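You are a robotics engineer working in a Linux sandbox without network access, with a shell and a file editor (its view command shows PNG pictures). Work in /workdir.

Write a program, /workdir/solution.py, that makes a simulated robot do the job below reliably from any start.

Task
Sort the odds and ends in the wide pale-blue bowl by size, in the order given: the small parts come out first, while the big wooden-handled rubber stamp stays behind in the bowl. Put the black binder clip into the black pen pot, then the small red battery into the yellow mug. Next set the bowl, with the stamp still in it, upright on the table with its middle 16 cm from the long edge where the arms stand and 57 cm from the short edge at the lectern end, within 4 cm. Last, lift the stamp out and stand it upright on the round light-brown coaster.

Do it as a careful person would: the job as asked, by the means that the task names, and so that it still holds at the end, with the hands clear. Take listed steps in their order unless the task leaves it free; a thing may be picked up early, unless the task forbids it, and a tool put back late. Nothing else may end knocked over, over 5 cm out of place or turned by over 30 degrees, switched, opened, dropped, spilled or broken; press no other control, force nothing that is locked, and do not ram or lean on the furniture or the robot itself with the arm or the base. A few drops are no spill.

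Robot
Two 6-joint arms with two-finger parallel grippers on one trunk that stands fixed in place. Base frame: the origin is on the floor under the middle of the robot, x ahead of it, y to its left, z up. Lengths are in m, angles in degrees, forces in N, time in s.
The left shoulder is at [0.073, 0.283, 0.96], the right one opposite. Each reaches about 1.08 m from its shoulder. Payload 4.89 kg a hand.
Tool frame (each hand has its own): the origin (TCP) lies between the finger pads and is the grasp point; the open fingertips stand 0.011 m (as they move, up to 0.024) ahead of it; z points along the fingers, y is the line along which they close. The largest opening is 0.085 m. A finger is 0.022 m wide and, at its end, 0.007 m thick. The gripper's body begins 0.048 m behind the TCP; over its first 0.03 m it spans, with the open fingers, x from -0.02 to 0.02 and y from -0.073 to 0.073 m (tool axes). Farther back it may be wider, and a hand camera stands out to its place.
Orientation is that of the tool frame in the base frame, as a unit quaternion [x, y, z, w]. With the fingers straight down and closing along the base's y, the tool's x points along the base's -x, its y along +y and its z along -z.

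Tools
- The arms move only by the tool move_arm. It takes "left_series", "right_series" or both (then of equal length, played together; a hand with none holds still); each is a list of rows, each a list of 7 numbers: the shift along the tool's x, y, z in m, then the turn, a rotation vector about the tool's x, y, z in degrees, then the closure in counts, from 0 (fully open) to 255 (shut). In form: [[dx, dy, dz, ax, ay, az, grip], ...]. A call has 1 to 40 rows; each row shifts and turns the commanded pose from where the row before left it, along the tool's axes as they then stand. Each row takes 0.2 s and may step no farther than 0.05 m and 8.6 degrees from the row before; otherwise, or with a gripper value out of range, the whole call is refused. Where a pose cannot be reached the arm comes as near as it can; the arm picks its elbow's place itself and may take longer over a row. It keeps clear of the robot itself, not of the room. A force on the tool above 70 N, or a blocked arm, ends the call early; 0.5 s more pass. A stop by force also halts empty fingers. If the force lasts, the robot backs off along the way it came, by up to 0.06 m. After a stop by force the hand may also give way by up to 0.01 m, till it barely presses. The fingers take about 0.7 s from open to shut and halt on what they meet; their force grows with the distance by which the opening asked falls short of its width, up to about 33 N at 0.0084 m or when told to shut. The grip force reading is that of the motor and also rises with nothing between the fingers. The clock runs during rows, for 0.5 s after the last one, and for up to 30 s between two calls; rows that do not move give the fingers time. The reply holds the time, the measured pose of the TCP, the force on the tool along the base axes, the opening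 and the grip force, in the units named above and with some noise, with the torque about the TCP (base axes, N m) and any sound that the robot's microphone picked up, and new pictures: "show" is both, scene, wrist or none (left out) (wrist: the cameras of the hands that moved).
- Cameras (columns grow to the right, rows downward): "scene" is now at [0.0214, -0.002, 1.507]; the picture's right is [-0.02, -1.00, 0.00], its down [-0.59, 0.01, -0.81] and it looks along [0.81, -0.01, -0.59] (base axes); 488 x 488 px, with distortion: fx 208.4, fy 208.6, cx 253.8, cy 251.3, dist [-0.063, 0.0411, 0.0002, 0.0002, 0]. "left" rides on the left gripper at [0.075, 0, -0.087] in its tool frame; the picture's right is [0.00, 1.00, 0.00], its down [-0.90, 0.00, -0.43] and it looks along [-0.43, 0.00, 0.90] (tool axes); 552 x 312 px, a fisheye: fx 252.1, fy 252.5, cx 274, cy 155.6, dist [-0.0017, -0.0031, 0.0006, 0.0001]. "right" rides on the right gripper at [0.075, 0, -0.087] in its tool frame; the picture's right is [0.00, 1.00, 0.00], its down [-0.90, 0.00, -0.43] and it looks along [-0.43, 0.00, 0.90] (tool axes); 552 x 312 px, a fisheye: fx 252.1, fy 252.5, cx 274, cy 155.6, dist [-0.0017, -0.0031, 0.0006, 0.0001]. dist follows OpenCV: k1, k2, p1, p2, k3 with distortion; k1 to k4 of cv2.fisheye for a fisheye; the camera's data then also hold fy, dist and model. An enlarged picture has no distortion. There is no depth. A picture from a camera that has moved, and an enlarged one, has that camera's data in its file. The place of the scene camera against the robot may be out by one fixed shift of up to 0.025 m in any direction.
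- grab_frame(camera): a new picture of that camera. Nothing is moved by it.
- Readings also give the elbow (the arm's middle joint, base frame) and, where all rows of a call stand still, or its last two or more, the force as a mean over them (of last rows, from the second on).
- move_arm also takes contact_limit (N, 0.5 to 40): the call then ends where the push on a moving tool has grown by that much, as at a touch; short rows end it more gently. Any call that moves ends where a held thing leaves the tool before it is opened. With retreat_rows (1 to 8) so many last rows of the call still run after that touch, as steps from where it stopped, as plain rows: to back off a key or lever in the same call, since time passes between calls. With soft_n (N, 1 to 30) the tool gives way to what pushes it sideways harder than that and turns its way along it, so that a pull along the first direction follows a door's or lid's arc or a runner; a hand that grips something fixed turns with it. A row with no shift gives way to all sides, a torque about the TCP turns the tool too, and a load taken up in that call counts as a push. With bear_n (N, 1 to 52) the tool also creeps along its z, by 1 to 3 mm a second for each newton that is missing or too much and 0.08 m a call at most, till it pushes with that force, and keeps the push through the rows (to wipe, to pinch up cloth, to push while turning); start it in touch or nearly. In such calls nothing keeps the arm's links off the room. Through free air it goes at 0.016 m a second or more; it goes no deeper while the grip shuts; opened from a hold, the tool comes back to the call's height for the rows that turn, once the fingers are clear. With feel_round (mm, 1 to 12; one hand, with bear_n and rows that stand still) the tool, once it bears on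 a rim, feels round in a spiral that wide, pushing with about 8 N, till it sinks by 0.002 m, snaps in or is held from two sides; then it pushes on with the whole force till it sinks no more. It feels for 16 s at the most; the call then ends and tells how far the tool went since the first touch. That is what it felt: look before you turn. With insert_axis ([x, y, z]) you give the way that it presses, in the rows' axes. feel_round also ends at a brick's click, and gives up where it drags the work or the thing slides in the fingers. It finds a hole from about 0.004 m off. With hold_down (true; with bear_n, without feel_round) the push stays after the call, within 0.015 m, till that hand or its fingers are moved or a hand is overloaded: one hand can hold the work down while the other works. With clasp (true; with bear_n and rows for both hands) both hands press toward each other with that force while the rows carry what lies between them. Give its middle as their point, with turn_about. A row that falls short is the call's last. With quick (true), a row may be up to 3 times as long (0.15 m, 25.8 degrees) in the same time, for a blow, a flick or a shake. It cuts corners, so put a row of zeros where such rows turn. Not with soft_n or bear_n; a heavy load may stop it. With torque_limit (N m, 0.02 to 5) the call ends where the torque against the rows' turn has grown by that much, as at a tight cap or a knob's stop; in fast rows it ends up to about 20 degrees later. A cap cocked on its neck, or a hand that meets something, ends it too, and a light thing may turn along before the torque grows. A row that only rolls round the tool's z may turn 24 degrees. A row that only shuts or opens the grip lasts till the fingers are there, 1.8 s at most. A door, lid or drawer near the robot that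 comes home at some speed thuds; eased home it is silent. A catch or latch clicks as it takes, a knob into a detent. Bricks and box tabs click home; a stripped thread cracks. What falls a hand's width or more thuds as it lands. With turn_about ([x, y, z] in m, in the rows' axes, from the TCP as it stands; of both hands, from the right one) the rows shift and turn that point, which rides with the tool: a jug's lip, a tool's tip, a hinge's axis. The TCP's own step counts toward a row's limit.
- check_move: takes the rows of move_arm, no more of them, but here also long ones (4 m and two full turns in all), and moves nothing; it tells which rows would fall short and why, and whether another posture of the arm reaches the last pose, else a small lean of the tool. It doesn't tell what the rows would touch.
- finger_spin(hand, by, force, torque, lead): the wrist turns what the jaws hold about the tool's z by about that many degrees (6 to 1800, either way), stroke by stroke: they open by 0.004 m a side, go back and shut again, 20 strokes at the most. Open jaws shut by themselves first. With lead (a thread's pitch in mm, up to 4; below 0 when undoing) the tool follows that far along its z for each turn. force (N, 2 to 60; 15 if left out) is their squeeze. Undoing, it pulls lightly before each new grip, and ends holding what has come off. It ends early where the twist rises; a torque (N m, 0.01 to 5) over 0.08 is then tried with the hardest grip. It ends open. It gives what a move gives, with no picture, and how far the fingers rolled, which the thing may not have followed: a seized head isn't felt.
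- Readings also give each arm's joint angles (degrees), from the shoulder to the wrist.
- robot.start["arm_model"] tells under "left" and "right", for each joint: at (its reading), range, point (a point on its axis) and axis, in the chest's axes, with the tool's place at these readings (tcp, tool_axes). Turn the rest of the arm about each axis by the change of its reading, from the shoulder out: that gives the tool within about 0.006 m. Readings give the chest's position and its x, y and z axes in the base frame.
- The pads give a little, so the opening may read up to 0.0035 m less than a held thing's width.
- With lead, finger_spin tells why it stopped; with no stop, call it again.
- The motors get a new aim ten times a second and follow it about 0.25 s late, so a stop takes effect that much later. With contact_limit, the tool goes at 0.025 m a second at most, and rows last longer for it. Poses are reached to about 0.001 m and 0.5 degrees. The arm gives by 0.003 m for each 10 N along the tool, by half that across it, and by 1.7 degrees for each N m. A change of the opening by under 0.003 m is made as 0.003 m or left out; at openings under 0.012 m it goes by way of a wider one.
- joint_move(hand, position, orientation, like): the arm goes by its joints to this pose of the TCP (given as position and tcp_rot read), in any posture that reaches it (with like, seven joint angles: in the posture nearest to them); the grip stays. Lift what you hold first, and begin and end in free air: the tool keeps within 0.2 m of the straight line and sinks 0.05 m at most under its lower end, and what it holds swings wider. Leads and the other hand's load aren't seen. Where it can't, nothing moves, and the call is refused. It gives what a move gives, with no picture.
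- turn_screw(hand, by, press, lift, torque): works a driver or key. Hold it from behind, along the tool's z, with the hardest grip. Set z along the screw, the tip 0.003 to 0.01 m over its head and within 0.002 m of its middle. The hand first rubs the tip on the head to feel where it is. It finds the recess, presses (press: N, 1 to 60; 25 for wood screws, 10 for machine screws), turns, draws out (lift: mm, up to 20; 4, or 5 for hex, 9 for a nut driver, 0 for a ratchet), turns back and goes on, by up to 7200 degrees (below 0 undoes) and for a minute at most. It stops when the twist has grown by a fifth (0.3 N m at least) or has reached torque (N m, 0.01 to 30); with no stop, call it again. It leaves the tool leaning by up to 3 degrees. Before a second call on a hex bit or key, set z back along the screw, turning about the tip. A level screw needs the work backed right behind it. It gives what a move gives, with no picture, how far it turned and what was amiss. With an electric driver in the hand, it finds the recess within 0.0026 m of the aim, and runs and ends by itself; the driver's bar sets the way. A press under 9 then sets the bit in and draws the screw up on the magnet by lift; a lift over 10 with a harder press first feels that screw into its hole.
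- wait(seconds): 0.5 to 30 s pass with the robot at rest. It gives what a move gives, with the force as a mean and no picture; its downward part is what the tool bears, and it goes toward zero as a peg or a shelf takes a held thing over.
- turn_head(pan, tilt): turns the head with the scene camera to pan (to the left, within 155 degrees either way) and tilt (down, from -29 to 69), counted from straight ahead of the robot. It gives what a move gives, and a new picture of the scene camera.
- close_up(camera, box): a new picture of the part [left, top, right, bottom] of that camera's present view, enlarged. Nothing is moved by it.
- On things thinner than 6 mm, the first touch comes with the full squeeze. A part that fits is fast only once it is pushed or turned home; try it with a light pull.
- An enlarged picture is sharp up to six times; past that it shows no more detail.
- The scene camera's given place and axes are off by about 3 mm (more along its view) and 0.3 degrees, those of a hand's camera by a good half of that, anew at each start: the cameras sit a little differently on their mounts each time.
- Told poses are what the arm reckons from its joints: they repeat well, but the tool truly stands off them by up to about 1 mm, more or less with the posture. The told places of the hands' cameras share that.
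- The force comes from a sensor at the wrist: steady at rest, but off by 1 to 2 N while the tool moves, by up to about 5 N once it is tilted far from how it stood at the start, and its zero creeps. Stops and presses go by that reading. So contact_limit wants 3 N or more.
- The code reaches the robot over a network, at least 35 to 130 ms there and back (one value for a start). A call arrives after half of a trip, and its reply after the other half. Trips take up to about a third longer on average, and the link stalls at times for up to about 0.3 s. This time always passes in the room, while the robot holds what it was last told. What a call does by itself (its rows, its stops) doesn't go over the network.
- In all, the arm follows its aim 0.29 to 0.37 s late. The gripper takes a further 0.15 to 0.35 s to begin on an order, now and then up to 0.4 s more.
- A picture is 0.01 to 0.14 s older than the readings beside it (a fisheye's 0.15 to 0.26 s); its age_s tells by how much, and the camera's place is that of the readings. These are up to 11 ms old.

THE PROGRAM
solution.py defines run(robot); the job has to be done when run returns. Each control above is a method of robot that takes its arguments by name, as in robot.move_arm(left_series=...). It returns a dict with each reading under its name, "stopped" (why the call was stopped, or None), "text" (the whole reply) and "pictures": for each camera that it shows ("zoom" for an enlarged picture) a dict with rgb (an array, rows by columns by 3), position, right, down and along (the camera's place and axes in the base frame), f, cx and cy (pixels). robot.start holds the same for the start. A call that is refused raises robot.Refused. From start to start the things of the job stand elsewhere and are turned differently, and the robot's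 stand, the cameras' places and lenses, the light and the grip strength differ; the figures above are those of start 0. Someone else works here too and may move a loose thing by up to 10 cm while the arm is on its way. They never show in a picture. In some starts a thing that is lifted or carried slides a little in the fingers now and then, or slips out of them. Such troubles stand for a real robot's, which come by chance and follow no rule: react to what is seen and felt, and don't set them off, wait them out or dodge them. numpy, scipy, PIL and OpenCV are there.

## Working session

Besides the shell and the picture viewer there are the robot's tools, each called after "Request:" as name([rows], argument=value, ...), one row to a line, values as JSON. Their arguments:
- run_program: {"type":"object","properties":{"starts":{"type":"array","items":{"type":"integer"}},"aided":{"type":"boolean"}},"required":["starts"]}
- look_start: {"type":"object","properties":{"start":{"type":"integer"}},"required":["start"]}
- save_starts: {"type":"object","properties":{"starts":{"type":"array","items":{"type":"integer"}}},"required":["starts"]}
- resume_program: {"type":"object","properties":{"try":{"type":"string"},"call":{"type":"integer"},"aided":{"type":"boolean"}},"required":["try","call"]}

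Start 0 reads:
t: 0.0
left_position: [0.6476, 0.3391, 1.0893]
left_tcp_rot: [0.0, 1.0, 0.0, 0.0]
left_ft_force: [0.0, 0.0, 0.0]
left_ft_torque: [0.0, 0.0, 0.0]
left_finger_gap: 0.0853
left_finger_force: 0.0
left_joint angles: [-5.2, 12.0, 0.0, 84.4, 96.4, 90.0, -5.2]
left_elbow: [0.149, 0.421, 1.3761]
right_position: [0.5254, -0.1955, 1.1121]
right_tcp_rot: [0.0, 1.0, 0.0, 0.001]
right_ft_force: [0.0, 0.0, 0.0]
right_ft_torque: [0.0, 0.0, 0.0]
right_finger_gap: 0.0853
right_finger_force: 0.1
right_joint angles: [10.7, 1.1, 0.0, 93.5, 94.6, 90.0, 10.7]
right_elbow: [0.0661, -0.4123, 1.3851]
chest position: [-0.0, 0.0001, 0.96]
chest axes: [[1.0, 0.0, 0.0], [0.0, 1.0, 0.0], [0.0, 0.0, 1.0]]
head pan, tilt: [-1.1, 36.3]
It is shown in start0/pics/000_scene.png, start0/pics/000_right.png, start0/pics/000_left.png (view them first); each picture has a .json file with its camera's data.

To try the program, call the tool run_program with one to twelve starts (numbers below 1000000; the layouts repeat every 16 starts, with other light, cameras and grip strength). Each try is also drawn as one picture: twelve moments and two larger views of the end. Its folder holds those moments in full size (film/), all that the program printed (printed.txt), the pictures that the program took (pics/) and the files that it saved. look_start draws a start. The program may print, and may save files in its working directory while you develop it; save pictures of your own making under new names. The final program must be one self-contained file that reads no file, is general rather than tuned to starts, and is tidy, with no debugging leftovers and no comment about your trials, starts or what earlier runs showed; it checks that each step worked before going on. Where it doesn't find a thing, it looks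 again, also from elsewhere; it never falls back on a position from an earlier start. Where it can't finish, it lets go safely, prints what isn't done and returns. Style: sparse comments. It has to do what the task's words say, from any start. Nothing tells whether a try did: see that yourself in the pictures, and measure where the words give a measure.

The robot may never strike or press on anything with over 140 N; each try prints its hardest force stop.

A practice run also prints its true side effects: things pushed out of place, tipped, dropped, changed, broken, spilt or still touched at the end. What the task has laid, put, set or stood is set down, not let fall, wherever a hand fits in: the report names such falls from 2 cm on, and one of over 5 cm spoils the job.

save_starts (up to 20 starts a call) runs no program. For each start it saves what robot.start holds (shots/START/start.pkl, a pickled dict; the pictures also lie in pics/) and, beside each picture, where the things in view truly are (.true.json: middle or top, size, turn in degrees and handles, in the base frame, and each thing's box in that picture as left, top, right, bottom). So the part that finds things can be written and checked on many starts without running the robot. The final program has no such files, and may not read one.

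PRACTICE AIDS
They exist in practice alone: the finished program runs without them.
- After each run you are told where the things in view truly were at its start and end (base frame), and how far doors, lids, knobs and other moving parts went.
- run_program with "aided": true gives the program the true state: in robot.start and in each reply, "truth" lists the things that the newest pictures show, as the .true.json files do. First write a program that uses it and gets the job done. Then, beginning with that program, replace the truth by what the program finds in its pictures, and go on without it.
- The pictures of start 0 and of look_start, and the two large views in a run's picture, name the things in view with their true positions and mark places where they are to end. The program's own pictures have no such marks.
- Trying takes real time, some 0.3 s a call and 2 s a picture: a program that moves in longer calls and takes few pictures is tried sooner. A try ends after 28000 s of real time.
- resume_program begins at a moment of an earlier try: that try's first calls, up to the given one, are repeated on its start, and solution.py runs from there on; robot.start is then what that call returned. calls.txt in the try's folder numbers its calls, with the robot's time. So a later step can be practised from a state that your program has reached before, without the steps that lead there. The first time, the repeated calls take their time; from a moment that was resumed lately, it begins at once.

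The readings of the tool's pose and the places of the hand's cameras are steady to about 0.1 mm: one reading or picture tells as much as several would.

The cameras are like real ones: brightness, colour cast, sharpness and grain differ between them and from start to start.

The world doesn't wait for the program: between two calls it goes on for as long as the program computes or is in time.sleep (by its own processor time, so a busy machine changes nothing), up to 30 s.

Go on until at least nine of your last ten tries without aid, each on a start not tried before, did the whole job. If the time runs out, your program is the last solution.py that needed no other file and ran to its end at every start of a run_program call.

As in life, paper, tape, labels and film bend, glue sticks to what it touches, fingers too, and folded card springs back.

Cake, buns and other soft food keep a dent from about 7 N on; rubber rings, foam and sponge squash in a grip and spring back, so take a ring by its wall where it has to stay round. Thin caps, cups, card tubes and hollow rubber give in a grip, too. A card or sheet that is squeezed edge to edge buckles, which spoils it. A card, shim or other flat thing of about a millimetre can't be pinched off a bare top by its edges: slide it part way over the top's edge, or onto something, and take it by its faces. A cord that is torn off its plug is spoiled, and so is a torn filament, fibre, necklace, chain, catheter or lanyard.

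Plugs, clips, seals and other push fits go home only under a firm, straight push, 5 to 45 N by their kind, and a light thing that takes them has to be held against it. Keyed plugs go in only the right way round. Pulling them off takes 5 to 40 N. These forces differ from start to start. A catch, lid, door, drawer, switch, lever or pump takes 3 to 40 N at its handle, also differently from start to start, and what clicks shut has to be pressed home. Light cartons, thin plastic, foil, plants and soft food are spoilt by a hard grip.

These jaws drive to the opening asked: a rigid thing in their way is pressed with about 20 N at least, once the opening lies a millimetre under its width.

```bash
cd /workdir; ls -laR . | head -50; cat start0/pics/*.json; nproc; python3 -c "import cv2,scipy,sys;print(cv2.__version__,scipy.__version__,sys.version)"; pip list 2>/dev/null
```

```text
.:
total 16
drwxr-xr-x  4 agent agent 4096 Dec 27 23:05 .
drwxr-xr-x 22 root  root  4096 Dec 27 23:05 ..
drwxr-xr-x  2 agent agent 4096 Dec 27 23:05 pics
drwxr-xr-x  3 agent agent 4096 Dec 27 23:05 start0

./pics:
total 8
drwxr-xr-x 2 agent agent 4096 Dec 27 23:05 .
drwxr-xr-x 4 agent agent 4096 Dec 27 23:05 ..

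./start0:
total 12
drwxr-xr-x 3 agent agent 4096 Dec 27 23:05 .
drwxr-xr-x 4 agent agent 4096 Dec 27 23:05 ..
drwxr-xr-x 2 agent agent 4096 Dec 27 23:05 pics

./start0/pics:
total 960
drwxr-xr-x 2 agent agent   4096 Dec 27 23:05 .
drwxr-xr-x 3 agent agent   4096 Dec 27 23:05 ..
-rw-r--r-- 1 agent agent    269 Jan  1  1970 000_left.json
-rw-r--r-- 1 agent agent 304603 Jan  1  1970 000_left.png
-rw-r--r-- 1 agent agent    274 Jan  1  1970 000_right.json
-rw-r--r-- 1 agent agent 270930 Jan  1  1970 000_right.png
-rw-r--r-- 1 agent agent    275 Jan  1  1970 000_scene.json
-rw-r--r-- 1 agent agent 380454 Jan  1  1970 000_scene.png
{"position": [0.5741, 0.338, 1.1774], "right": [-0.0008, 1.0, 0.0014], "down": [0.9024, 0.0001, 0.4307], "along": [0.4307, 0.0016, -0.9025], "f": 252.1, "cx": 274.0, "cy": 155.6, "fy": 252.5, "dist": [-0.0017, -0.0031, 0.0006, 0.0001], "model": "fisheye", "age_s": 0.2}{"position": [0.4507, -0.1965, 1.1982], "right": [-0.0002, 1.0, 0.0024], "down": [0.9017, -0.0008, 0.4323], "along": [0.4323, 0.0023, -0.9017], "f": 252.1, "cx": 274.0, "cy": 155.6, "fy": 252.5, "dist": [-0.0017, -0.0031, 0.0006, 0.0001], "model": "fisheye", "age_s": 0.193}{"position": [0.0214, -0.002, 1.507], "right": [-0.0184, -0.9998, 0.0], "down": [-0.5921, 0.0109, -0.8058], "along": [0.8057, -0.0148, -0.5922], "f": 208.4, "cx": 253.8, "cy": 251.3, "fy": 208.6, "dist": [-0.063, 0.0411, 0.0002, 0.0002, 0], "model": "radial", "age_s": 0.016}2
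4.12.0 1.16.1 3.13.15 (main, Aug  5 2026, 12:25:43) [GCC 15.3.0]
```

View /workdir/start0/pics/000_scene.png

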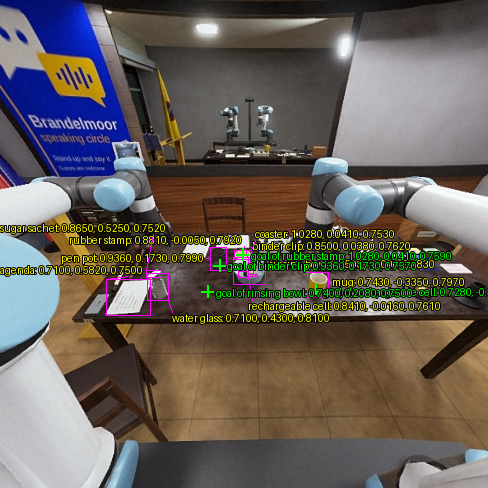

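View /workdir/start0/pics/000_right.png

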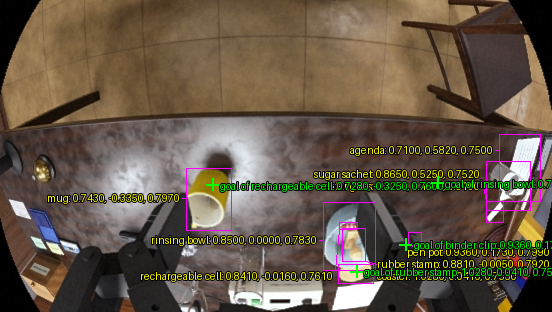

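View /workdir/start0/pics/000_left.png

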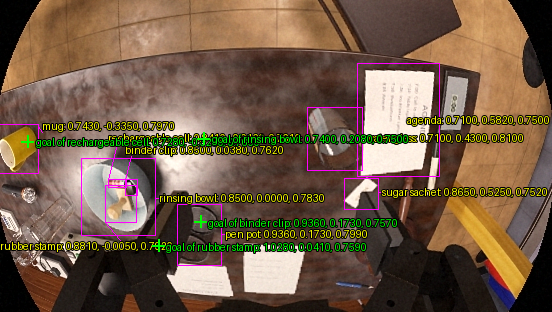

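Request:
save_starts(starts=[0,1,2,3,4,5,6,7,8,9,10,11,12,13,14,15])

```text
shots/0: start.pkl, pics/000_scene.true.json, pics/000_right.true.json, pics/000_left.true.json
shots/1: start.pkl, pics/000_scene.true.json, pics/000_right.true.json, pics/000_left.true.json
shots/2: start.pkl, pics/000_scene.true.json, pics/000_right.true.json, pics/000_left.true.json
shots/3: start.pkl, pics/000_scene.true.json, pics/000_right.true.json, pics/000_left.true.json
shots/4: start.pkl, pics/000_scene.true.json, pics/000_right.true.json, pics/000_left.true.json
shots/5: start.pkl, pics/000_scene.true.json, pics/000_right.true.json, pics/000_left.true.json
shots/6: start.pkl, pics/000_scene.true.json, pics/000_right.true.json, pics/000_left.true.json
shots/7: start.pkl, pics/000_scene.true.json, pics/000_right.true.json, pics/000_left.true.json
shots/8: start.pkl, pics/000_scene.true.json, pics/000_right.true.json, pics/000_left.true.json
shots/9: start.pkl, pics/000_scene.true.json, pics/000_right.true.json, pics/000_left.true.json
shots/10: start.pkl, pics/000_scene.true.json, pics/000_right.true.json, pics/000_left.true.json
shots/11: start.pkl, pics/000_scene.true.json, pics/000_right.true.json, pics/000_left.true.json
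shots/12: start.pkl, pics/000_scene.true.json, pics/000_right.true.json, pics/000_left.true.json
shots/13: start.pkl, pics/000_scene.true.json, pics/000_right.true.json, pics/000_left.true.json
shots/14: start.pkl, pics/000_scene.true.json, pics/000_right.true.json, pics/000_left.true.json
shots/15: start.pkl, pics/000_scene.true.json, pics/000_right.true.json, pics/000_left.true.json
```

```bash
cd /workdir; ls -R shots | head -40; cat shots/0/pics/*true.json | head -150; python3 -c "
import pickle
d=pickle.load(open('shots/0/start.pkl','rb'))
for k,v in d.items():
    if k=='pictures':
        for c,p in v.items(): print(c,{a:(b if a!='rgb' else b.shape) for a,b in p.items()})
    else: print(k,repr(v))
"
```

```text
shots:
0
1
10
11
12
13
14
15
2
3
4
5
6
7
8
9

shots/0:
pics
start.pkl

shots/0/pics:
000_left.json
000_left.png
000_left.true.json
000_right.json
000_right.png
000_right.true.json
000_scene.json
000_scene.png
000_scene.true.json

shots/1:
pics
start.pkl

shots/1/pics:
000_left.json
000_left.png
{"time_s": 0.0, "things": [{"name": "binder clip", "centre": [0.85, 0.038, 0.762], "size": [0.032, 0.053, 0.017], "yaw": -1.0, "tilt": 0, "foot_top_z": [0.754, 0.771], "box": [125, 179, 137, 195]}, {"name": "pen pot", "centre": [0.936, 0.173, 0.799], "size": [0.08, 0.08, 0.098], "yaw": -68.0, "tilt": 0, "foot_top_z": [0.75, 0.848], "box": [177, 204, 221, 265]}, {"name": "rechargeable cell", "centre": [0.841, -0.016, 0.761], "size": [0.014, 0.014, 0.05], "yaw": 0.0, "tilt": 90, "foot_top_z": [0.753, 0.769], "box": [108, 179, 126, 187]}, {"name": "mug", "centre": [0.743, -0.335, 0.797], "size": [0.116, 0.078, 0.095], "yaw": -32.0, "tilt": 0, "foot_top_z": [0.75, 0.845], "handles": [[0.789, -0.363, 0.805]], "box": [-1, 124, 38, 173]}, {"name": "rinsing bowl", "centre":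 [0.85, 0.0, 0.783], "size": [0.17, 0.166, 0.066], "yaw": 0.0, "tilt": 0, "foot_top_z": [0.75, 0.816], "box": [81, 158, 155, 235]}, {"name": "meeting table", "top": [0.94, -0.243, 0.75], "size": [0.7, 2.035], "yaw": 0.0}, {"name": "rubber stamp", "centre": [0.881, -0.005, 0.792], "size": [0.062, 0.03, 0.077], "yaw": 0.0, "tilt": 0, "foot_top_z": [0.754, 0.831], "handles": [[0.881, -0.005, 0.815]], "box": [105, 185, 136, 222]}, {"name": "coaster", "centre": [1.028, 0.041, 0.753], "size": [0.1, 0.1, 0.006], "yaw": -114.0, "tilt": 0, "foot_top_z": [0.75, 0.756]}, {"name": "water glass", "centre": [0.71, 0.43, 0.81], "size": [0.064, 0.062, 0.12], "yaw": 0.0, "tilt": 0, "foot_top_z": [0.75, 0.87], "box": [307, 107, 362, 170]}, {"name": "agenda", "centre": [0.71, 0.582, 0.75], "corners": [[0.808, 0.665, 0.75], [0.599, 0.647, 0.75], [0.612, 0.499, 0.751], [0.821, 0.517, 0.75]], "top_z": 0.751, "own_corners": [[0.612, 0.499, 0.751], [0.821, 0.517, 0.75], [0.808, 0.665, 0.75], [0.599, 0.647, 0.75]], "lies_open": 1.0, "box": [357, 63, 439, 176]}, {"name": "sugar sachet", "centre": [0.865, 0.525, 0.752], "size": [0.07, 0.035, 0.004], "yaw": -35.0, "tilt": 0, "foot_top_z": [0.75, 0.754], "box": [344, 178, 378, 209]}]}{"time_s": 0.0, "things": [{"name": "binder clip", "centre": [0.85, 0.038, 0.762], "size": [0.032, 0.053, 0.017], "yaw": -1.0, "tilt": 0, "foot_top_z": [0.754, 0.771]}, {"name": "pen pot", "centre": [0.936, 0.173, 0.799], "size": [0.08, 0.08, 0.098], "yaw": -68.0, "tilt": 0, "foot_top_z": [0.75, 0.848], "box": [408, 232, 421, 245]}, {"name": "rechargeable cell", "centre": [0.841, -0.016, 0.761], "size": [0.014, 0.014, 0.05], "yaw": 0.0, "tilt": 90, "foot_top_z": [0.753, 0.769], "box": [339, 222, 357, 229]}, {"name": "mug", "centre": [0.743, -0.335, 0.797], "size": [0.116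, 0.078, 0.095], "yaw": -32.0, "tilt": 0, "foot_top_z": [0.75, 0.845], "handles": [[0.789, -0.363, 0.805]], "box": [186, 168, 231, 230]}, {"name": "rinsing bowl", "centre": [0.85, 0.0, 0.783], "size": [0.17, 0.166, 0.066], "yaw": 0.0, "tilt": 0, "foot_top_z": [0.75, 0.816], "box": [323, 202, 375, 270]}, {"name": "meeting table", "top": [0.94, -0.243, 0.75], "size": [0.7, 2.035], "yaw": 0.0}, {"name": "rubber stamp", "centre": [0.881, -0.005, 0.792], "size": [0.062, 0.03, 0.077], "yaw": 0.0, "tilt": 0, "foot_top_z": [0.754, 0.831], "handles": [[0.881, -0.005, 0.815]], "box": [342, 228, 365, 261]}, {"name": "coaster", "centre": [1.028, 0.041, 0.753], "size": [0.1, 0.1, 0.006], "yaw": -114.0, "tilt": 0, "foot_top_z": [0.75, 0.756], "box": [338, 264, 373, 283]}, {"name": "water glass", "centre": [0.71, 0.43, 0.81], "size": [0.064, 0.062, 0.12], "yaw": 0.0, "tilt": 0, "foot_top_z": [0.75, 0.87], "box": [486, 161, 530, 210]}, {"name": "agenda", "centre": [0.71, 0.582, 0.75], "corners": [[0.808, 0.665, 0.75], [0.599, 0.647, 0.75], [0.612, 0.499, 0.751], [0.821, 0.517, 0.75]], "top_z": 0.751, "own_corners": [[0.612, 0.499, 0.751], [0.821, 0.517, 0.75], [0.808, 0.665, 0.75], [0.599, 0.647, 0.75]], "lies_open": 1.0, "box": [499, 134, 540, 201]}, {"name": "sugar sachet", "centre": [0.865, 0.525, 0.752], "size": [0.07, 0.035, 0.004], "yaw": -35.0, "tilt": 0, "foot_top_z": [0.75, 0.754], "box": [486, 201, 503, 222]}]}{"time_s": 0.0, "things": [{"name": "binder clip", "centre": [0.85, 0.038, 0.762], "size": [0.032, 0.053, 0.017], "yaw": -1.0, "tilt": 0, "foot_top_z": [0.754, 0.771], "box": [238, 271, 248, 277]}, {"name": "pen pot", "centre": [0.936, 0.173, 0.799], "size": [0.08, 0.08, 0.098], "yaw": -68.0, "tilt": 0, "foot_top_z": [0.75, 0.848], "box": [210, 247, 226, 270]}, {"name":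 "rechargeable cell", "centre": [0.841, -0.016, 0.761], "size": [0.014, 0.014, 0.05], "yaw": 0.0, "tilt": 90, "foot_top_z": [0.753, 0.769], "box": [248, 274, 257, 276]}, {"name": "mug", "centre": [0.743, -0.335, 0.797], "size": [0.116, 0.078, 0.095], "yaw": -32.0, "tilt": 0, "foot_top_z": [0.75, 0.845], "handles": [[0.789, -0.363, 0.805]], "box": [307, 272, 328, 297]}, {"name": "rinsing bowl", "centre": [0.85, 0.0, 0.783], "size": [0.17, 0.166, 0.066], "yaw": 0.0, "tilt": 0, "foot_top_z": [0.75, 0.816], "box": [233, 257, 265, 284]}, {"name": "meeting table", "top": [0.94, -0.243, 0.75], "size": [0.7, 2.035], "yaw": 0.0}, {"name": "rubber stamp", "centre": [0.881, -0.005, 0.792], "size": [0.062, 0.03, 0.077], "yaw": 0.0, "tilt": 0, "foot_top_z": [0.754, 0.831], "handles": [[0.881, -0.005, 0.815]], "box": [248, 259, 253, 274]}, {"name": "coaster", "centre": [1.028, 0.041, 0.753], "size": [0.1, 0.1, 0.006], "yaw": -114.0, "tilt": 0, "foot_top_z": [0.75, 0.756], "box": [234, 250, 251, 259]}, {"name": "water glass", "centre": [0.71, 0.43, 0.81], "size": [0.064, 0.062, 0.12], "yaw": 0.0, "tilt": 0, "foot_top_z": [0.75, 0.87], "box": [147, 273, 168, 300]}, {"name": "agenda", "centre": [0.71, 0.582, 0.75], "corners": [[0.808, 0.665, 0.75], [0.599, 0.647, 0.75], [0.612, 0.499, 0.751], [0.821, 0.517, 0.75]], "top_z": 0.751, "own_corners": [[0.612, 0.499, 0.751], [0.821, 0.517, 0.75], [0.808, 0.665, 0.75], [0.599, 0.647, 0.75]], "lies_open": 1.0, "box": [106, 279, 150, 315]}, {"name": "sugar sachet", "centre": [0.865, 0.525, 0.752], "size": [0.07, 0.035, 0.004], "yaw": -35.0, "tilt": 0, "foot_top_z": [0.75, 0.754], "box": [146, 270, 161, 277]}]}stopped None
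text 't: 0.0\nleft_position: [0.6476, 0.3391, 1.0893]\nleft_tcp_rot: [0.0, 1.0, 0.0, 0.0]\nleft_ft_force: [0.0, 0.0, 0.0]\nleft_ft_torque: [0.0, 0.0, 0.0]\nleft_finger_gap: 0.0853\nleft_finger_force: 0.0\nleft_joint angles: [-5.2, 12.0, 0.0, 84.4, 96.4, 90.0, -5.2]\nleft_elbow: [0.149, 0.421, 1.3761]\nright_position: [0.5254, -0.1955, 1.1121]\nright_tcp_rot: [0.0, 1.0, 0.0, 0.001]\nright_ft_force: [0.0, 0.0, 0.0]\nright_ft_torque: [0.0, 0.0, 0.0]\nright_finger_gap: 0.0853\nright_finger_force: 0.1\nright_joint angles: [10.7, 1.1, 0.0, 93.5, 94.6, 90.0, 10.7]\nright_elbow: [0.0661, -0.4123, 1.3851]\nchest position: [-0.0, 0.0001, 0.96]\nchest axes: [[1.0, 0.0, 0.0], [0.0, 1.0, 0.0], [0.0, 0.0, 1.0]]\nhead pan, tilt: [-1.1, 36.3]'
t 0.0
left_position [0.6476, 0.3391, 1.0893]
left_tcp_rot [0.0, 1.0, 0.0, 0.0]
left_ft_force [0.0, 0.0, 0.0]
left_ft_torque [0.0, 0.0, 0.0]
left_finger_gap 0.0853
left_finger_force 0.0
left_joint angles [-5.2, 12.0, 0.0, 84.4, 96.4, 90.0, -5.2]
left_elbow [0.149, 0.421, 1.3761]
right_position [0.5254, -0.1955, 1.1121]
right_tcp_rot [0.0, 1.0, 0.0, 0.001]
right_ft_force [0.0, 0.0, 0.0]
right_ft_torque [0.0, 0.0, 0.0]
right_finger_gap 0.0853
right_finger_force 0.1
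right_joint angles [10.7, 1.1, 0.0, 93.5, 94.6, 90.0, 10.7]
right_elbow [0.0661, -0.4123, 1.3851]
chest position [-0.0, 0.0001, 0.96]
chest axes [[1.0, 0.0, 0.0], [0.0, 1.0, 0.0], [0.0, 0.0, 1.0]]
head pan, tilt [-1.1, 36.3]
scene {'position': array([ 0.0214, -0.002 ,  1.507 ]), 'right': array([-0.0184, -0.9998,  0.    ]), 'down': array([-0.5921,  0.0109, -0.8058]), 'along': array([ 0.8057, -0.0148, -0.5922]), 'f': 208.4, 'cx': 253.8, 'cy': 251.3, 'fy': 208.6, 'dist': array([-0.063 ,  0.0411,  0.0002,  0.0002,  0.    ]), 'model': 'radial', 'age_s': 0.016, 'rgb': (488, 488, 3)}
right {'position': array([ 0.4507, -0.1965,  1.1982]), 'right': array([-2.0e-04,  1.0e+00,  2.4e-03]), 'down': array([ 9.017e-01, -8.000e-04,  4.323e-01]), 'along': array([ 0.4323,  0.0023, -0.9017]), 'f': 252.1, 'cx': 274.0, 'cy': 155.6, 'fy': 252.5, 'dist': array([-0.0017, -0.0031,  0.0006,  0.0001]), 'model': 'fisheye', 'age_s': 0.193, 'rgb': (312, 552, 3)}
left {'position': array([0.5741, 0.338 , 1.1774]), 'right': array([-8.0e-04,  1.0e+00,  1.4e-03]), 'down': array([9.024e-01, 1.000e-04, 4.307e-01]), 'along': array([ 0.4307,  0.0016, -0.9025]), 'f': 252.1, 'cx': 274.0, 'cy': 155.6, 'fy': 252.5, 'dist': array([-0.0017, -0.0031,  0.0006,  0.0001]), 'model': 'fisheye', 'age_s': 0.2, 'rgb': (312, 552, 3)}
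arm_model {'left': {'at': [-5.2, 12.03, 0.0, 84.43, 96.43, 89.97, -5.19], 'range': [[-170.0, 170.0], [-95.0, 112.0], [0.0, 0.0], [2.0, 164.0], [-66.0, 273.0], [-170.0, 170.0], [-175.0, 175.0]], 'point': [[0.06, 0.42, 0.0], [0.0725, 0.2826, 0.0], [0.0725, 0.2826, 0.0], [0.1489, 0.4211, 0.4157], [0.5368, 0.4564, 0.3715], [0.5483, 0.3299, 0.3715], [0.6478, 0.3389, 0.2715]], 'axis': [[0.0, 0.0, -1.0], [-0.0907, 0.9959, 0.0], [0.0, 0.0, 0.0], [-0.0907, 0.9959, 0.0], [0.0907, -0.9959, 0.0], [0.9959, 0.0907, -0.0006], [0.0006, 0.0005, 1.0]], 'slides': [False, False, False, False, False, False, False], 'tcp': [0.6477, 0.3389, 0.1294], 'tool_axes': [[-1.0, -0.0002, 0.0006], [-0.0002, 1.0, -0.0005], [-0.0006, -0.0005, -1.0]]}, 'right': {'at': [10.72, 1.07, 0.0, 93.46, 94.59, 89.98, 10.73], 'range': [[-170.0, 170.0], [-95.0, 112.0], [0.0, 0.0], [2.0, 164.0], [-66.0, 273.0], [-170.0, 170.0], [-175.0, 175.0]], 'point': [[0.06, -0.42, 0.0], [0.0343, -0.2844, 0.0], [0.0343, -0.2844, 0.0], [0.0665, -0.4117, 0.4249], [0.4504, -0.3389, 0.394], [0.4268, -0.2141, 0.394], [0.5252, -0.1955, 0.2941]], 'axis': [[0.0, 0.0, 1.0], [-0.1861, 0.9825, 0.0], [0.0, 0.0, 0.0], [-0.1861, 0.9825, 0.0], [0.1861, -0.9825, 0.0], [-0.9825, -0.1861, -0.0012], [0.0011, 0.0006, -1.0]], 'slides': [False, False, False, False, False, False, False], 'tcp': [0.5253, -0.1954, 0.1521], 'tool_axes': [[-1.0, 0.0002, -0.0011], [0.0002, 1.0, 0.0006], [0.0011, 0.0006, -1.0]]}}
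```

```bash
cd /workdir; cat > lay.py <<'E'
import json,pickle,sys,glob
def truth(s):
    T={}
    for c in ['scene','left','right']:
        for t in json.load(open(f'shots/{s}/pics/000_{c}.true.json'))['things']:
            T.setdefault(t['name'],t)
    return T
if __name__=='__main__':
  for s in map(int,sys.argv[1:]):
    T=truth(s); d=pickle.load(open(f'shots/{s}/start.pkl','rb'))
    print('==',s,d['left_position'],d['right_position'],d['head pan, tilt'],d['chest position'],d['pictures']['scene']['position'])
    for n,t in T.items():
        if n in('agenda',): print('   ',n,t['centre']);continue
        print('   ',n,t.get('centre',t.get('top')),t.get('size'),t.get('yaw'),t.get('tilt'),t.get('foot_top_z'))
E
python3 lay.py $(seq 0 15)
```

```text
== 0 [0.6476, 0.3391, 1.0893] [0.5254, -0.1955, 1.1121] [-1.1, 36.3] [-0.0, 0.0001, 0.96] [ 0.0214 -0.002   1.507 ]
    binder clip [0.85, 0.038, 0.762] [0.032, 0.053, 0.017] -1.0 0 [0.754, 0.771]
    pen pot [0.936, 0.173, 0.799] [0.08, 0.08, 0.098] -68.0 0 [0.75, 0.848]
    rechargeable cell [0.841, -0.016, 0.761] [0.014, 0.014, 0.05] 0.0 90 [0.753, 0.769]
    mug [0.743, -0.335, 0.797] [0.116, 0.078, 0.095] -32.0 0 [0.75, 0.845]
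    rinsing bowl [0.85, 0.0, 0.783] [0.17, 0.166, 0.066] 0.0 0 [0.75, 0.816]
    meeting table [0.94, -0.243, 0.75] [0.7, 2.035] 0.0 None None
    rubber stamp [0.881, -0.005, 0.792] [0.062, 0.03, 0.077] 0.0 0 [0.754, 0.831]
    coaster [1.028, 0.041, 0.753] [0.1, 0.1, 0.006] -114.0 0 [0.75, 0.756]
    water glass [0.71, 0.43, 0.81] [0.064, 0.062, 0.12] 0.0 0 [0.75, 0.87]
    agenda [0.71, 0.582, 0.75]
    sugar sachet [0.865, 0.525, 0.752] [0.07, 0.035, 0.004] -35.0 0 [0.75, 0.754]
== 1 [0.5079, 0.2365, 1.1289] [0.536, -0.1643, 1.0739] [-0.7, 43.5] [-0.0002, 0.0, 0.96] [ 1.470e-02 -1.100e-03  1.494e+00]
    binder clip [0.85, 0.038, 0.762] [0.032, 0.053, 0.017] -1.0 0 [0.754, 0.771]
    pen pot [0.936, 0.223, 0.799] [0.08, 0.08, 0.098] -140.0 0 [0.75, 0.848]
    rechargeable cell [0.841, -0.016, 0.761] [0.014, 0.014, 0.05] 0.0 90 [0.753, 0.769]
    mug [0.777, -0.301, 0.797] [0.116, 0.078, 0.095] -142.0 0 [0.75, 0.845]
    rinsing bowl [0.85, 0.0, 0.783] [0.17, 0.166, 0.066] 0.0 0 [0.75, 0.816]
    meeting table [0.94, -0.243, 0.75] [0.7, 2.035] 0.0 None None
    rubber stamp [0.881, -0.005, 0.792] [0.062, 0.03, 0.077] 0.0 0 [0.754, 0.831]
    coaster [1.032, 0.036, 0.753] [0.1, 0.1, 0.006] 173.0 0 [0.75, 0.756]
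    water glass [0.71, 0.43, 0.81] [0.064, 0.062, 0.12] 0.0 0 [0.75, 0.87]
== 2 [0.4984, 0.2569, 1.0949] [0.5371, -0.1583, 1.1104] [-3.0, 50.8] [-0.0002, -0.0001, 0.9601] [ 0.0059 -0.0048  1.4817]
    binder clip [0.8, 0.088, 0.762] [0.032, 0.053, 0.017] -1.0 0 [0.754, 0.771]
    pen pot [0.968, 0.235, 0.799] [0.08, 0.08, 0.098] -48.0 0 [0.75, 0.848]
    rechargeable cell [0.791, 0.034, 0.761] [0.014, 0.014, 0.05] 0.0 90 [0.753, 0.769]
    mug [0.644, -0.323, 0.797] [0.116, 0.078, 0.095] -44.0 0 [0.75, 0.845]
    rinsing bowl [0.8, 0.05, 0.783] [0.17, 0.166, 0.066] 0.0 0 [0.75, 0.816]
    meeting table [0.89, -0.192, 0.75] [0.7, 2.035] 0.0 None None
    rubber stamp [0.831, 0.045, 0.792] [0.062, 0.03, 0.077] 0.0 0 [0.754, 0.831]
    coaster [0.97, 0.101, 0.753] [0.1, 0.1, 0.006] 71.0 0 [0.75, 0.756]
    water glass [0.66, 0.48, 0.81] [0.064, 0.062, 0.12] 0.0 0 [0.75, 0.87]
== 3 [0.6005, 0.3575, 1.157] [0.5855, -0.1207, 1.0932] [3.3, 43.8] [0.0002, 0.0, 0.9602] [0.0141 0.0057 1.4935]
    binder clip [0.75, 0.138, 0.762] [0.032, 0.053, 0.017] -1.0 0 [0.754, 0.771]
    pen pot [0.837, 0.418, 0.799] [0.08, 0.08, 0.098] 93.0 0 [0.75, 0.848]
    rechargeable cell [0.741, 0.084, 0.761] [0.014, 0.014, 0.05] 0.0 90 [0.753, 0.769]
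    mug [0.669, -0.093, 0.797] [0.116, 0.078, 0.095] -98.0 0 [0.75, 0.845]
    rinsing bowl [0.75, 0.1, 0.783] [0.17, 0.166, 0.066] 0.0 0 [0.75, 0.816]
    meeting table [0.84, -0.143, 0.75] [0.7, 2.035] 0.0 None None
    rubber stamp [0.781, 0.095, 0.792] [0.062, 0.03, 0.077] 0.0 0 [0.754, 0.831]
    coaster [0.931, 0.188, 0.753] [0.1, 0.1, 0.006] -173.0 0 [0.75, 0.756]
    tall glass [0.83, -0.15, 0.825] [0.064, 0.062, 0.15] 0.0 0 [0.75, 0.9]
    water glass [0.61, 0.53, 0.81] [0.064, 0.062, 0.12] 0.0 0 [0.75, 0.87]
== 4 [0.4874, 0.2761, 1.1226] [0.5459, -0.1263, 1.1282] [6.9, 38.4] [0.0002, 0.0001, 0.9599] [0.0188 0.0127 1.5031]
    binder clip [0.8, 0.088, 0.762] [0.032, 0.053, 0.017] -1.0 0 [0.754, 0.771]
    pen pot [0.857, 0.442, 0.799] [0.08, 0.08, 0.098] -100.0 0 [0.75, 0.848]
    rechargeable cell [0.791, 0.034, 0.761] [0.014, 0.014, 0.05] 0.0 90 [0.753, 0.769]
    mug [0.643, -0.114, 0.797] [0.116, 0.078, 0.095] -145.0 0 [0.75, 0.845]
    rinsing bowl [0.8, 0.05, 0.783] [0.17, 0.166, 0.066] 0.0 0 [0.75, 0.816]
    meeting table [0.89, -0.192, 0.75] [0.7, 2.035] 0.0 None None
    rubber stamp [0.831, 0.045, 0.792] [0.062, 0.03, 0.077] 0.0 0 [0.754, 0.831]
    coaster [0.99, 0.055, 0.753] [0.1, 0.1, 0.006] 0.0 0 [0.75, 0.756]
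    water glass [0.66, 0.48, 0.81] [0.064, 0.062, 0.12] 0.0 0 [0.75, 0.87]
== 5 [0.4649, 0.3973, 1.1134] [0.4711, -0.0566, 1.1133] [-2.3, 36.6] [0.0001, 0.0001, 0.9601] [ 0.0211 -0.0044  1.5065]
    binder clip [0.75, 0.138, 0.762] [0.032, 0.053, 0.017] -1.0 0 [0.754, 0.771]
    pen pot [0.852, 0.378, 0.799] [0.08, 0.08, 0.098] -176.0 0 [0.75, 0.848]
    rechargeable cell [0.741, 0.084, 0.761] [0.014, 0.014, 0.05] 0.0 90 [0.753, 0.769]
    mug [0.535, -0.025, 0.797] [0.116, 0.078, 0.095] 114.0 0 [0.75, 0.845]
    rinsing bowl [0.75, 0.1, 0.783] [0.17, 0.166, 0.066] 0.0 0 [0.75, 0.816]
    meeting table [0.84, -0.143, 0.75] [0.7, 2.035] 0.0 None None
    rubber stamp [0.781, 0.095, 0.792] [0.062, 0.03, 0.077] 0.0 0 [0.754, 0.831]
    coaster [0.938, 0.244, 0.753] [0.1, 0.1, 0.006] -81.0 0 [0.75, 0.756]
    water glass [0.61, 0.53, 0.81] [0.064, 0.062, 0.12] 0.0 0 [0.75, 0.87]
== 6 [0.5072, 0.3126, 1.1483] [0.5452, -0.1296, 1.1187] [-6.7, 36.6] [0.0001, 0.0002, 0.96] [ 0.0205 -0.0126  1.5066]
    binder clip [0.85, 0.088, 0.762] [0.032, 0.053, 0.017] -1.0 0 [0.754, 0.771]
    pen pot [0.92, 0.419, 0.799] [0.08, 0.08, 0.098] 22.0 0 [0.75, 0.848]
    rechargeable cell [0.841, 0.034, 0.761] [0.014, 0.014, 0.05] 0.0 90 [0.753, 0.769]
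    mug [0.634, -0.315, 0.797] [0.116, 0.078, 0.095] -11.0 0 [0.75, 0.845]
    rinsing bowl [0.85, 0.05, 0.783] [0.17, 0.166, 0.066] 0.0 0 [0.75, 0.816]
    meeting table [0.94, -0.192, 0.75] [0.7, 2.035] 0.0 None None
    rubber stamp [0.881, 0.045, 0.792] [0.062, 0.03, 0.077] 0.0 0 [0.754, 0.831]
    coaster [1.021, 0.105, 0.753] [0.1, 0.1, 0.006] -41.0 0 [0.75, 0.756]
    water glass [0.71, 0.48, 0.81] [0.064, 0.062, 0.12] 0.0 0 [0.75, 0.87]
== 7 [0.5079, 0.3643, 1.0669] [0.5505, -0.1006, 1.0623] [4.5, 39.2] [-0.0, 0.0001, 0.96] [0.0186 0.0082 1.5018]
    binder clip [0.8, 0.138, 0.762] [0.032, 0.053, 0.017] -1.0 0 [0.754, 0.771]
    pen pot [0.82, 0.5, 0.799] [0.08, 0.08, 0.098] -177.0 0 [0.75, 0.848]
    rechargeable cell [0.791, 0.084, 0.761] [0.014, 0.014, 0.05] 0.0 90 [0.753, 0.769]
    mug [0.646, -0.073, 0.797] [0.116, 0.078, 0.095] 50.0 0 [0.75, 0.845]
    rinsing bowl [0.8, 0.1, 0.783] [0.17, 0.166, 0.066] 0.0 0 [0.75, 0.816]
    meeting table [0.89, -0.143, 0.75] [0.7, 2.035] 0.0 None None
    rubber stamp [0.831, 0.095, 0.792] [0.062, 0.03, 0.077] 0.0 0 [0.754, 0.831]
    coaster [0.991, 0.202, 0.753] [0.1, 0.1, 0.006] -88.0 0 [0.75, 0.756]
    water glass [0.66, 0.53, 0.81] [0.064, 0.062, 0.12] 0.0 0 [0.75, 0.87]
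    tall glass [0.88, -0.15, 0.825] [0.064, 0.062, 0.15] 0.0 0 [0.75, 0.9]
== 8 [0.5926, 0.3937, 1.1625] [0.5469, -0.1259, 1.1019] [-1.7, 49.1] [-0.0, -0.0002, 0.9601] [ 0.0082 -0.0028  1.4846]
    binder clip [0.85, 0.138, 0.762] [0.032, 0.053, 0.017] -1.0 0 [0.754, 0.771]
    pen pot [0.933, 0.262, 0.799] [0.08, 0.08, 0.098] 176.0 0 [0.75, 0.848]
    rechargeable cell [0.841, 0.084, 0.761] [0.014, 0.014, 0.05] 0.0 90 [0.753, 0.769]
    mug [0.749, -0.347, 0.797] [0.116, 0.078, 0.095] -110.0 0 [0.75, 0.845]
    rinsing bowl [0.85, 0.1, 0.783] [0.17, 0.166, 0.066] 0.0 0 [0.75, 0.816]
    meeting table [0.94, -0.143, 0.75] [0.7, 2.035] 0.0 None None
    rubber stamp [0.881, 0.095, 0.792] [0.062, 0.03, 0.077] 0.0 0 [0.754, 0.831]
    coaster [1.04, 0.105, 0.753] [0.1, 0.1, 0.006] 0.0 0 [0.75, 0.756]
    water glass [0.71, 0.53, 0.81] [0.064, 0.062, 0.12] 0.0 0 [0.75, 0.87]
== 9 [0.6656, 0.429, 1.0685] [0.5333, -0.1742, 1.1385] [1.4, 37.9] [0.0002, 0.0, 0.9601] [0.0201 0.0026 1.5042]
    binder clip [0.85, 0.038, 0.762] [0.032, 0.053, 0.017] -1.0 0 [0.754, 0.771]
    pen pot [0.952, 0.395, 0.799] [0.08, 0.08, 0.098] -69.0 0 [0.75, 0.848]
    rechargeable cell [0.841, -0.016, 0.761] [0.014, 0.014, 0.05] 0.0 90 [0.753, 0.769]
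    mug [0.745, -0.168, 0.797] [0.116, 0.078, 0.095] 115.0 0 [0.75, 0.845]
    rinsing bowl [0.85, 0.0, 0.783] [0.17, 0.166, 0.066] 0.0 0 [0.75, 0.816]
    meeting table [0.94, -0.243, 0.75] [0.7, 2.035] 0.0 None None
    rubber stamp [0.881, -0.005, 0.792] [0.062, 0.03, 0.077] 0.0 0 [0.754, 0.831]
    coaster [0.94, 0.157, 0.753] [0.1, 0.1, 0.006] 8.0 0 [0.75, 0.756]
    water glass [0.71, 0.43, 0.81] [0.064, 0.062, 0.12] 0.0 0 [0.75, 0.87]
    agenda [0.71, 0.582, 0.75]
    sugar sachet [0.865, 0.525, 0.752] [0.07, 0.035, 0.004] -35.0 0 [0.75, 0.754]
    marker cap [0.754, 0.683, 0.76] [0.019, 0.017, 0.04] -79.0 90 [0.748, 0.771]
    mobile phone [0.655, 0.708, 0.755] [0.137, 0.07, 0.01] 3.0 0 [0.75, 0.76]
    phone stopwatch key [0.716, 0.711, 0.761] None None None None
    felt marker [0.811, 0.693, 0.758] [0.016, 0.016, 0.125] -79.0 90 [0.748, 0.768]
== 10 [0.4921, 0.2689, 1.1359] [0.5705, -0.1756, 1.1445] [-1.8, 36.2] [0.0002, -0.0001, 0.96] [ 0.0216 -0.0034  1.5074]
    binder clip [0.8, 0.088, 0.762] [0.032, 0.053, 0.017] -1.0 0 [0.754, 0.771]
    pen pot [0.871, 0.413, 0.799] [0.08, 0.08, 0.098] -19.0 0 [0.75, 0.848]
    rechargeable cell [0.791, 0.034, 0.761] [0.014, 0.014, 0.05] 0.0 90 [0.753, 0.769]
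    mug [0.654, -0.33, 0.797] [0.116, 0.078, 0.095] 77.0 0 [0.75, 0.845]
    rinsing bowl [0.8, 0.05, 0.783] [0.17, 0.166, 0.066] 0.0 0 [0.75, 0.816]
    meeting table [0.89, -0.192, 0.75] [0.7, 2.035] 0.0 None None
    rubber stamp [0.831, 0.045, 0.792] [0.062, 0.03, 0.077] 0.0 0 [0.754, 0.831]
    coaster [0.966, 0.086, 0.753] [0.1, 0.1, 0.006] 0.0 0 [0.75, 0.756]
    water glass [0.66, 0.48, 0.81] [0.064, 0.062, 0.12] 0.0 0 [0.75, 0.87]
== 11 [0.52, 0.3403, 1.1475] [0.5512, -0.1031, 1.0616] [16.9, 45.4] [0.0001, 0.0, 0.9599] [0.0083 0.0287 1.4907]
    binder clip [0.8, 0.088, 0.762] [0.032, 0.053, 0.017] -1.0 0 [0.754, 0.771]
    pen pot [0.864, 0.421, 0.799] [0.08, 0.08, 0.098] -22.0 0 [0.75, 0.848]
    rechargeable cell [0.791, 0.034, 0.761] [0.014, 0.014, 0.05] 0.0 90 [0.753, 0.769]
    mug [0.672, -0.12, 0.797] [0.116, 0.078, 0.095] -11.0 0 [0.75, 0.845]
    rinsing bowl [0.8, 0.05, 0.783] [0.17, 0.166, 0.066] 0.0 0 [0.75, 0.816]
    meeting table [0.89, -0.192, 0.75] [0.7, 2.035] 0.0 None None
    rubber stamp [0.831, 0.045, 0.792] [0.062, 0.03, 0.077] 0.0 0 [0.754, 0.831]
    coaster [0.987, 0.114, 0.753] [0.1, 0.1, 0.006] 163.0 0 [0.75, 0.756]
    water glass [0.66, 0.48, 0.81] [0.064, 0.062, 0.12] 0.0 0 [0.75, 0.87]
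    tall glass [0.88, -0.2, 0.825] [0.064, 0.062, 0.15] 0.0 0 [0.75, 0.9]
== 12 [0.4993, 0.2547, 1.1532] [0.5836, -0.1715, 1.1046] [14.7, 46.9] [0.0, -0.0001, 0.96] [0.0076 0.0246 1.488 ]
    binder clip [0.8, 0.088, 0.762] [0.032, 0.053, 0.017] -1.0 0 [0.754, 0.771]
    pen pot [0.846, 0.479, 0.799] [0.08, 0.08, 0.098] 35.0 0 [0.75, 0.848]
    rechargeable cell [0.791, 0.034, 0.761] [0.014, 0.014, 0.05] 0.0 90 [0.753, 0.769]
    mug [0.743, -0.118, 0.797] [0.116, 0.078, 0.095] 120.0 0 [0.75, 0.845]
    rinsing bowl [0.8, 0.05, 0.783] [0.17, 0.166, 0.066] 0.0 0 [0.75, 0.816]
    meeting table [0.89, -0.192, 0.75] [0.7, 2.035] 0.0 None None
    rubber stamp [0.831, 0.045, 0.792] [0.062, 0.03, 0.077] 0.0 0 [0.754, 0.831]
    coaster [0.982, 0.14, 0.753] [0.1, 0.1, 0.006] -126.0 0 [0.75, 0.756]
    tall glass [0.88, -0.2, 0.825] [0.064, 0.062, 0.15] 0.0 0 [0.75, 0.9]
== 13 [0.5764, 0.3766, 1.0842] [0.5377, -0.1587, 1.1429] [8.4, 41.1] [-0.0001, -0.0, 0.96] [0.016  0.015  1.4983]
    binder clip [0.8, 0.088, 0.762] [0.032, 0.053, 0.017] -1.0 0 [0.754, 0.771]
    pen pot [0.891, 0.395, 0.799] [0.08, 0.08, 0.098] -112.0 0 [0.75, 0.848]
    rechargeable cell [0.791, 0.034, 0.761] [0.014, 0.014, 0.05] 0.0 90 [0.753, 0.769]
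    mug [0.732, -0.161, 0.797] [0.116, 0.078, 0.095] 18.0 0 [0.75, 0.845]
    rinsing bowl [0.8, 0.05, 0.783] [0.17, 0.166, 0.066] 0.0 0 [0.75, 0.816]
    meeting table [0.89, -0.192, 0.75] [0.7, 2.035] 0.0 None None
    rubber stamp [0.831, 0.045, 0.792] [0.062, 0.03, 0.077] 0.0 0 [0.754, 0.831]
    coaster [0.987, 0.168, 0.753] [0.1, 0.1, 0.006] -97.0 0 [0.75, 0.756]
    water glass [0.66, 0.48, 0.81] [0.064, 0.062, 0.12] 0.0 0 [0.75, 0.87]
    agenda [0.66, 0.632, 0.75]
== 14 [0.5989, 0.3375, 1.093] [0.6221, -0.224, 1.0689] [-0.6, 50.7] [-0.0001, 0.0, 0.9601] [ 6.2000e-03 -1.0000e-03  1.4818e+00]
    binder clip [0.85, 0.038, 0.762] [0.032, 0.053, 0.017] -1.0 0 [0.754, 0.771]
    pen pot [0.822, 0.39, 0.799] [0.08, 0.08, 0.098] 33.0 0 [0.75, 0.848]
    rechargeable cell [0.841, -0.016, 0.761] [0.014, 0.014, 0.05] 0.0 90 [0.753, 0.769]
    mug [0.756, -0.377, 0.797] [0.116, 0.078, 0.095] 97.0 0 [0.75, 0.845]
    rinsing bowl [0.85, 0.0, 0.783] [0.17, 0.166, 0.066] 0.0 0 [0.75, 0.816]
    meeting table [0.94, -0.243, 0.75] [0.7, 2.035] 0.0 None None
    rubber stamp [0.881, -0.005, 0.792] [0.062, 0.03, 0.077] 0.0 0 [0.754, 0.831]
    coaster [0.982, 0.171, 0.753] [0.1, 0.1, 0.006] -40.0 0 [0.75, 0.756]
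    water glass [0.71, 0.43, 0.81] [0.064, 0.062, 0.12] 0.0 0 [0.75, 0.87]
    tall glass [0.93, -0.25, 0.825] [0.064, 0.062, 0.15] 0.0 0 [0.75, 0.9]
    agenda [0.71, 0.582, 0.75]
== 15 [0.5928, 0.325, 1.1606] [0.5351, -0.1671, 1.1107] [4.3, 44.6] [0.0, 0.0003, 0.9599] [0.0131 0.0074 1.492 ]
    binder clip [0.8, 0.088, 0.762] [0.032, 0.053, 0.017] -1.0 0 [0.754, 0.771]
    pen pot [0.804, 0.435, 0.799] [0.08, 0.08, 0.098] -146.0 0 [0.75, 0.848]
    rechargeable cell [0.791, 0.034, 0.761] [0.014, 0.014, 0.05] 0.0 90 [0.753, 0.769]
    mug [0.581, -0.283, 0.797] [0.116, 0.078, 0.095] -159.0 0 [0.75, 0.845]
    rinsing bowl [0.8, 0.05, 0.783] [0.17, 0.166, 0.066] 0.0 0 [0.75, 0.816]
    meeting table [0.89, -0.192, 0.75] [0.7, 2.035] 0.0 None None
    rubber stamp [0.831, 0.045, 0.792] [0.062, 0.03, 0.077] 0.0 0 [0.754, 0.831]
    coaster [0.98, 0.197, 0.753] [0.1, 0.1, 0.006] -59.0 0 [0.75, 0.756]
    water glass [0.66, 0.48, 0.81] [0.064, 0.062, 0.12] 0.0 0 [0.75, 0.87]
```

```bash
cd /workdir; mkdir -p v; python3 -c "
import pickle,cv2,numpy as np
for g in range(4):
    rows=[]
    for s in range(4*g,4*g+4):
        d=pickle.load(open(f'shots/{s}/start.pkl','rb'))['pictures']
        sc=d['scene']['rgb']; print(s,sc.shape,d['left']['rgb'].shape)
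        sc=cv2.resize(sc[170:370,60:440],(593,312),interpolation=cv2.INTER_CUBIC)
        rows.append(np.hstack([sc,d['left']['rgb'],d['right']['rgb']]))
    cv2.imwrite(f'v/ov{g}.png',np.vstack(rows)[:,:,::-1])
"
```

```text
0 (488, 488, 3) (312, 552, 3)
1 (488, 488, 3) (312, 552, 3)
2 (488, 488, 3) (312, 552, 3)
3 (488, 488, 3) (312, 552, 3)
4 (488, 488, 3) (312, 552, 3)
5 (488, 488, 3) (312, 552, 3)
6 (488, 488, 3) (312, 552, 3)
7 (488, 488, 3) (312, 552, 3)
8 (488, 488, 3) (312, 552, 3)
9 (488, 488, 3) (312, 552, 3)
10 (488, 488, 3) (312, 552, 3)
11 (488, 488, 3) (312, 552, 3)
12 (488, 488, 3) (312, 552, 3)
13 (488, 488, 3) (312, 552, 3)
14 (488, 488, 3) (312, 552, 3)
15 (488, 488, 3) (312, 552, 3)
```

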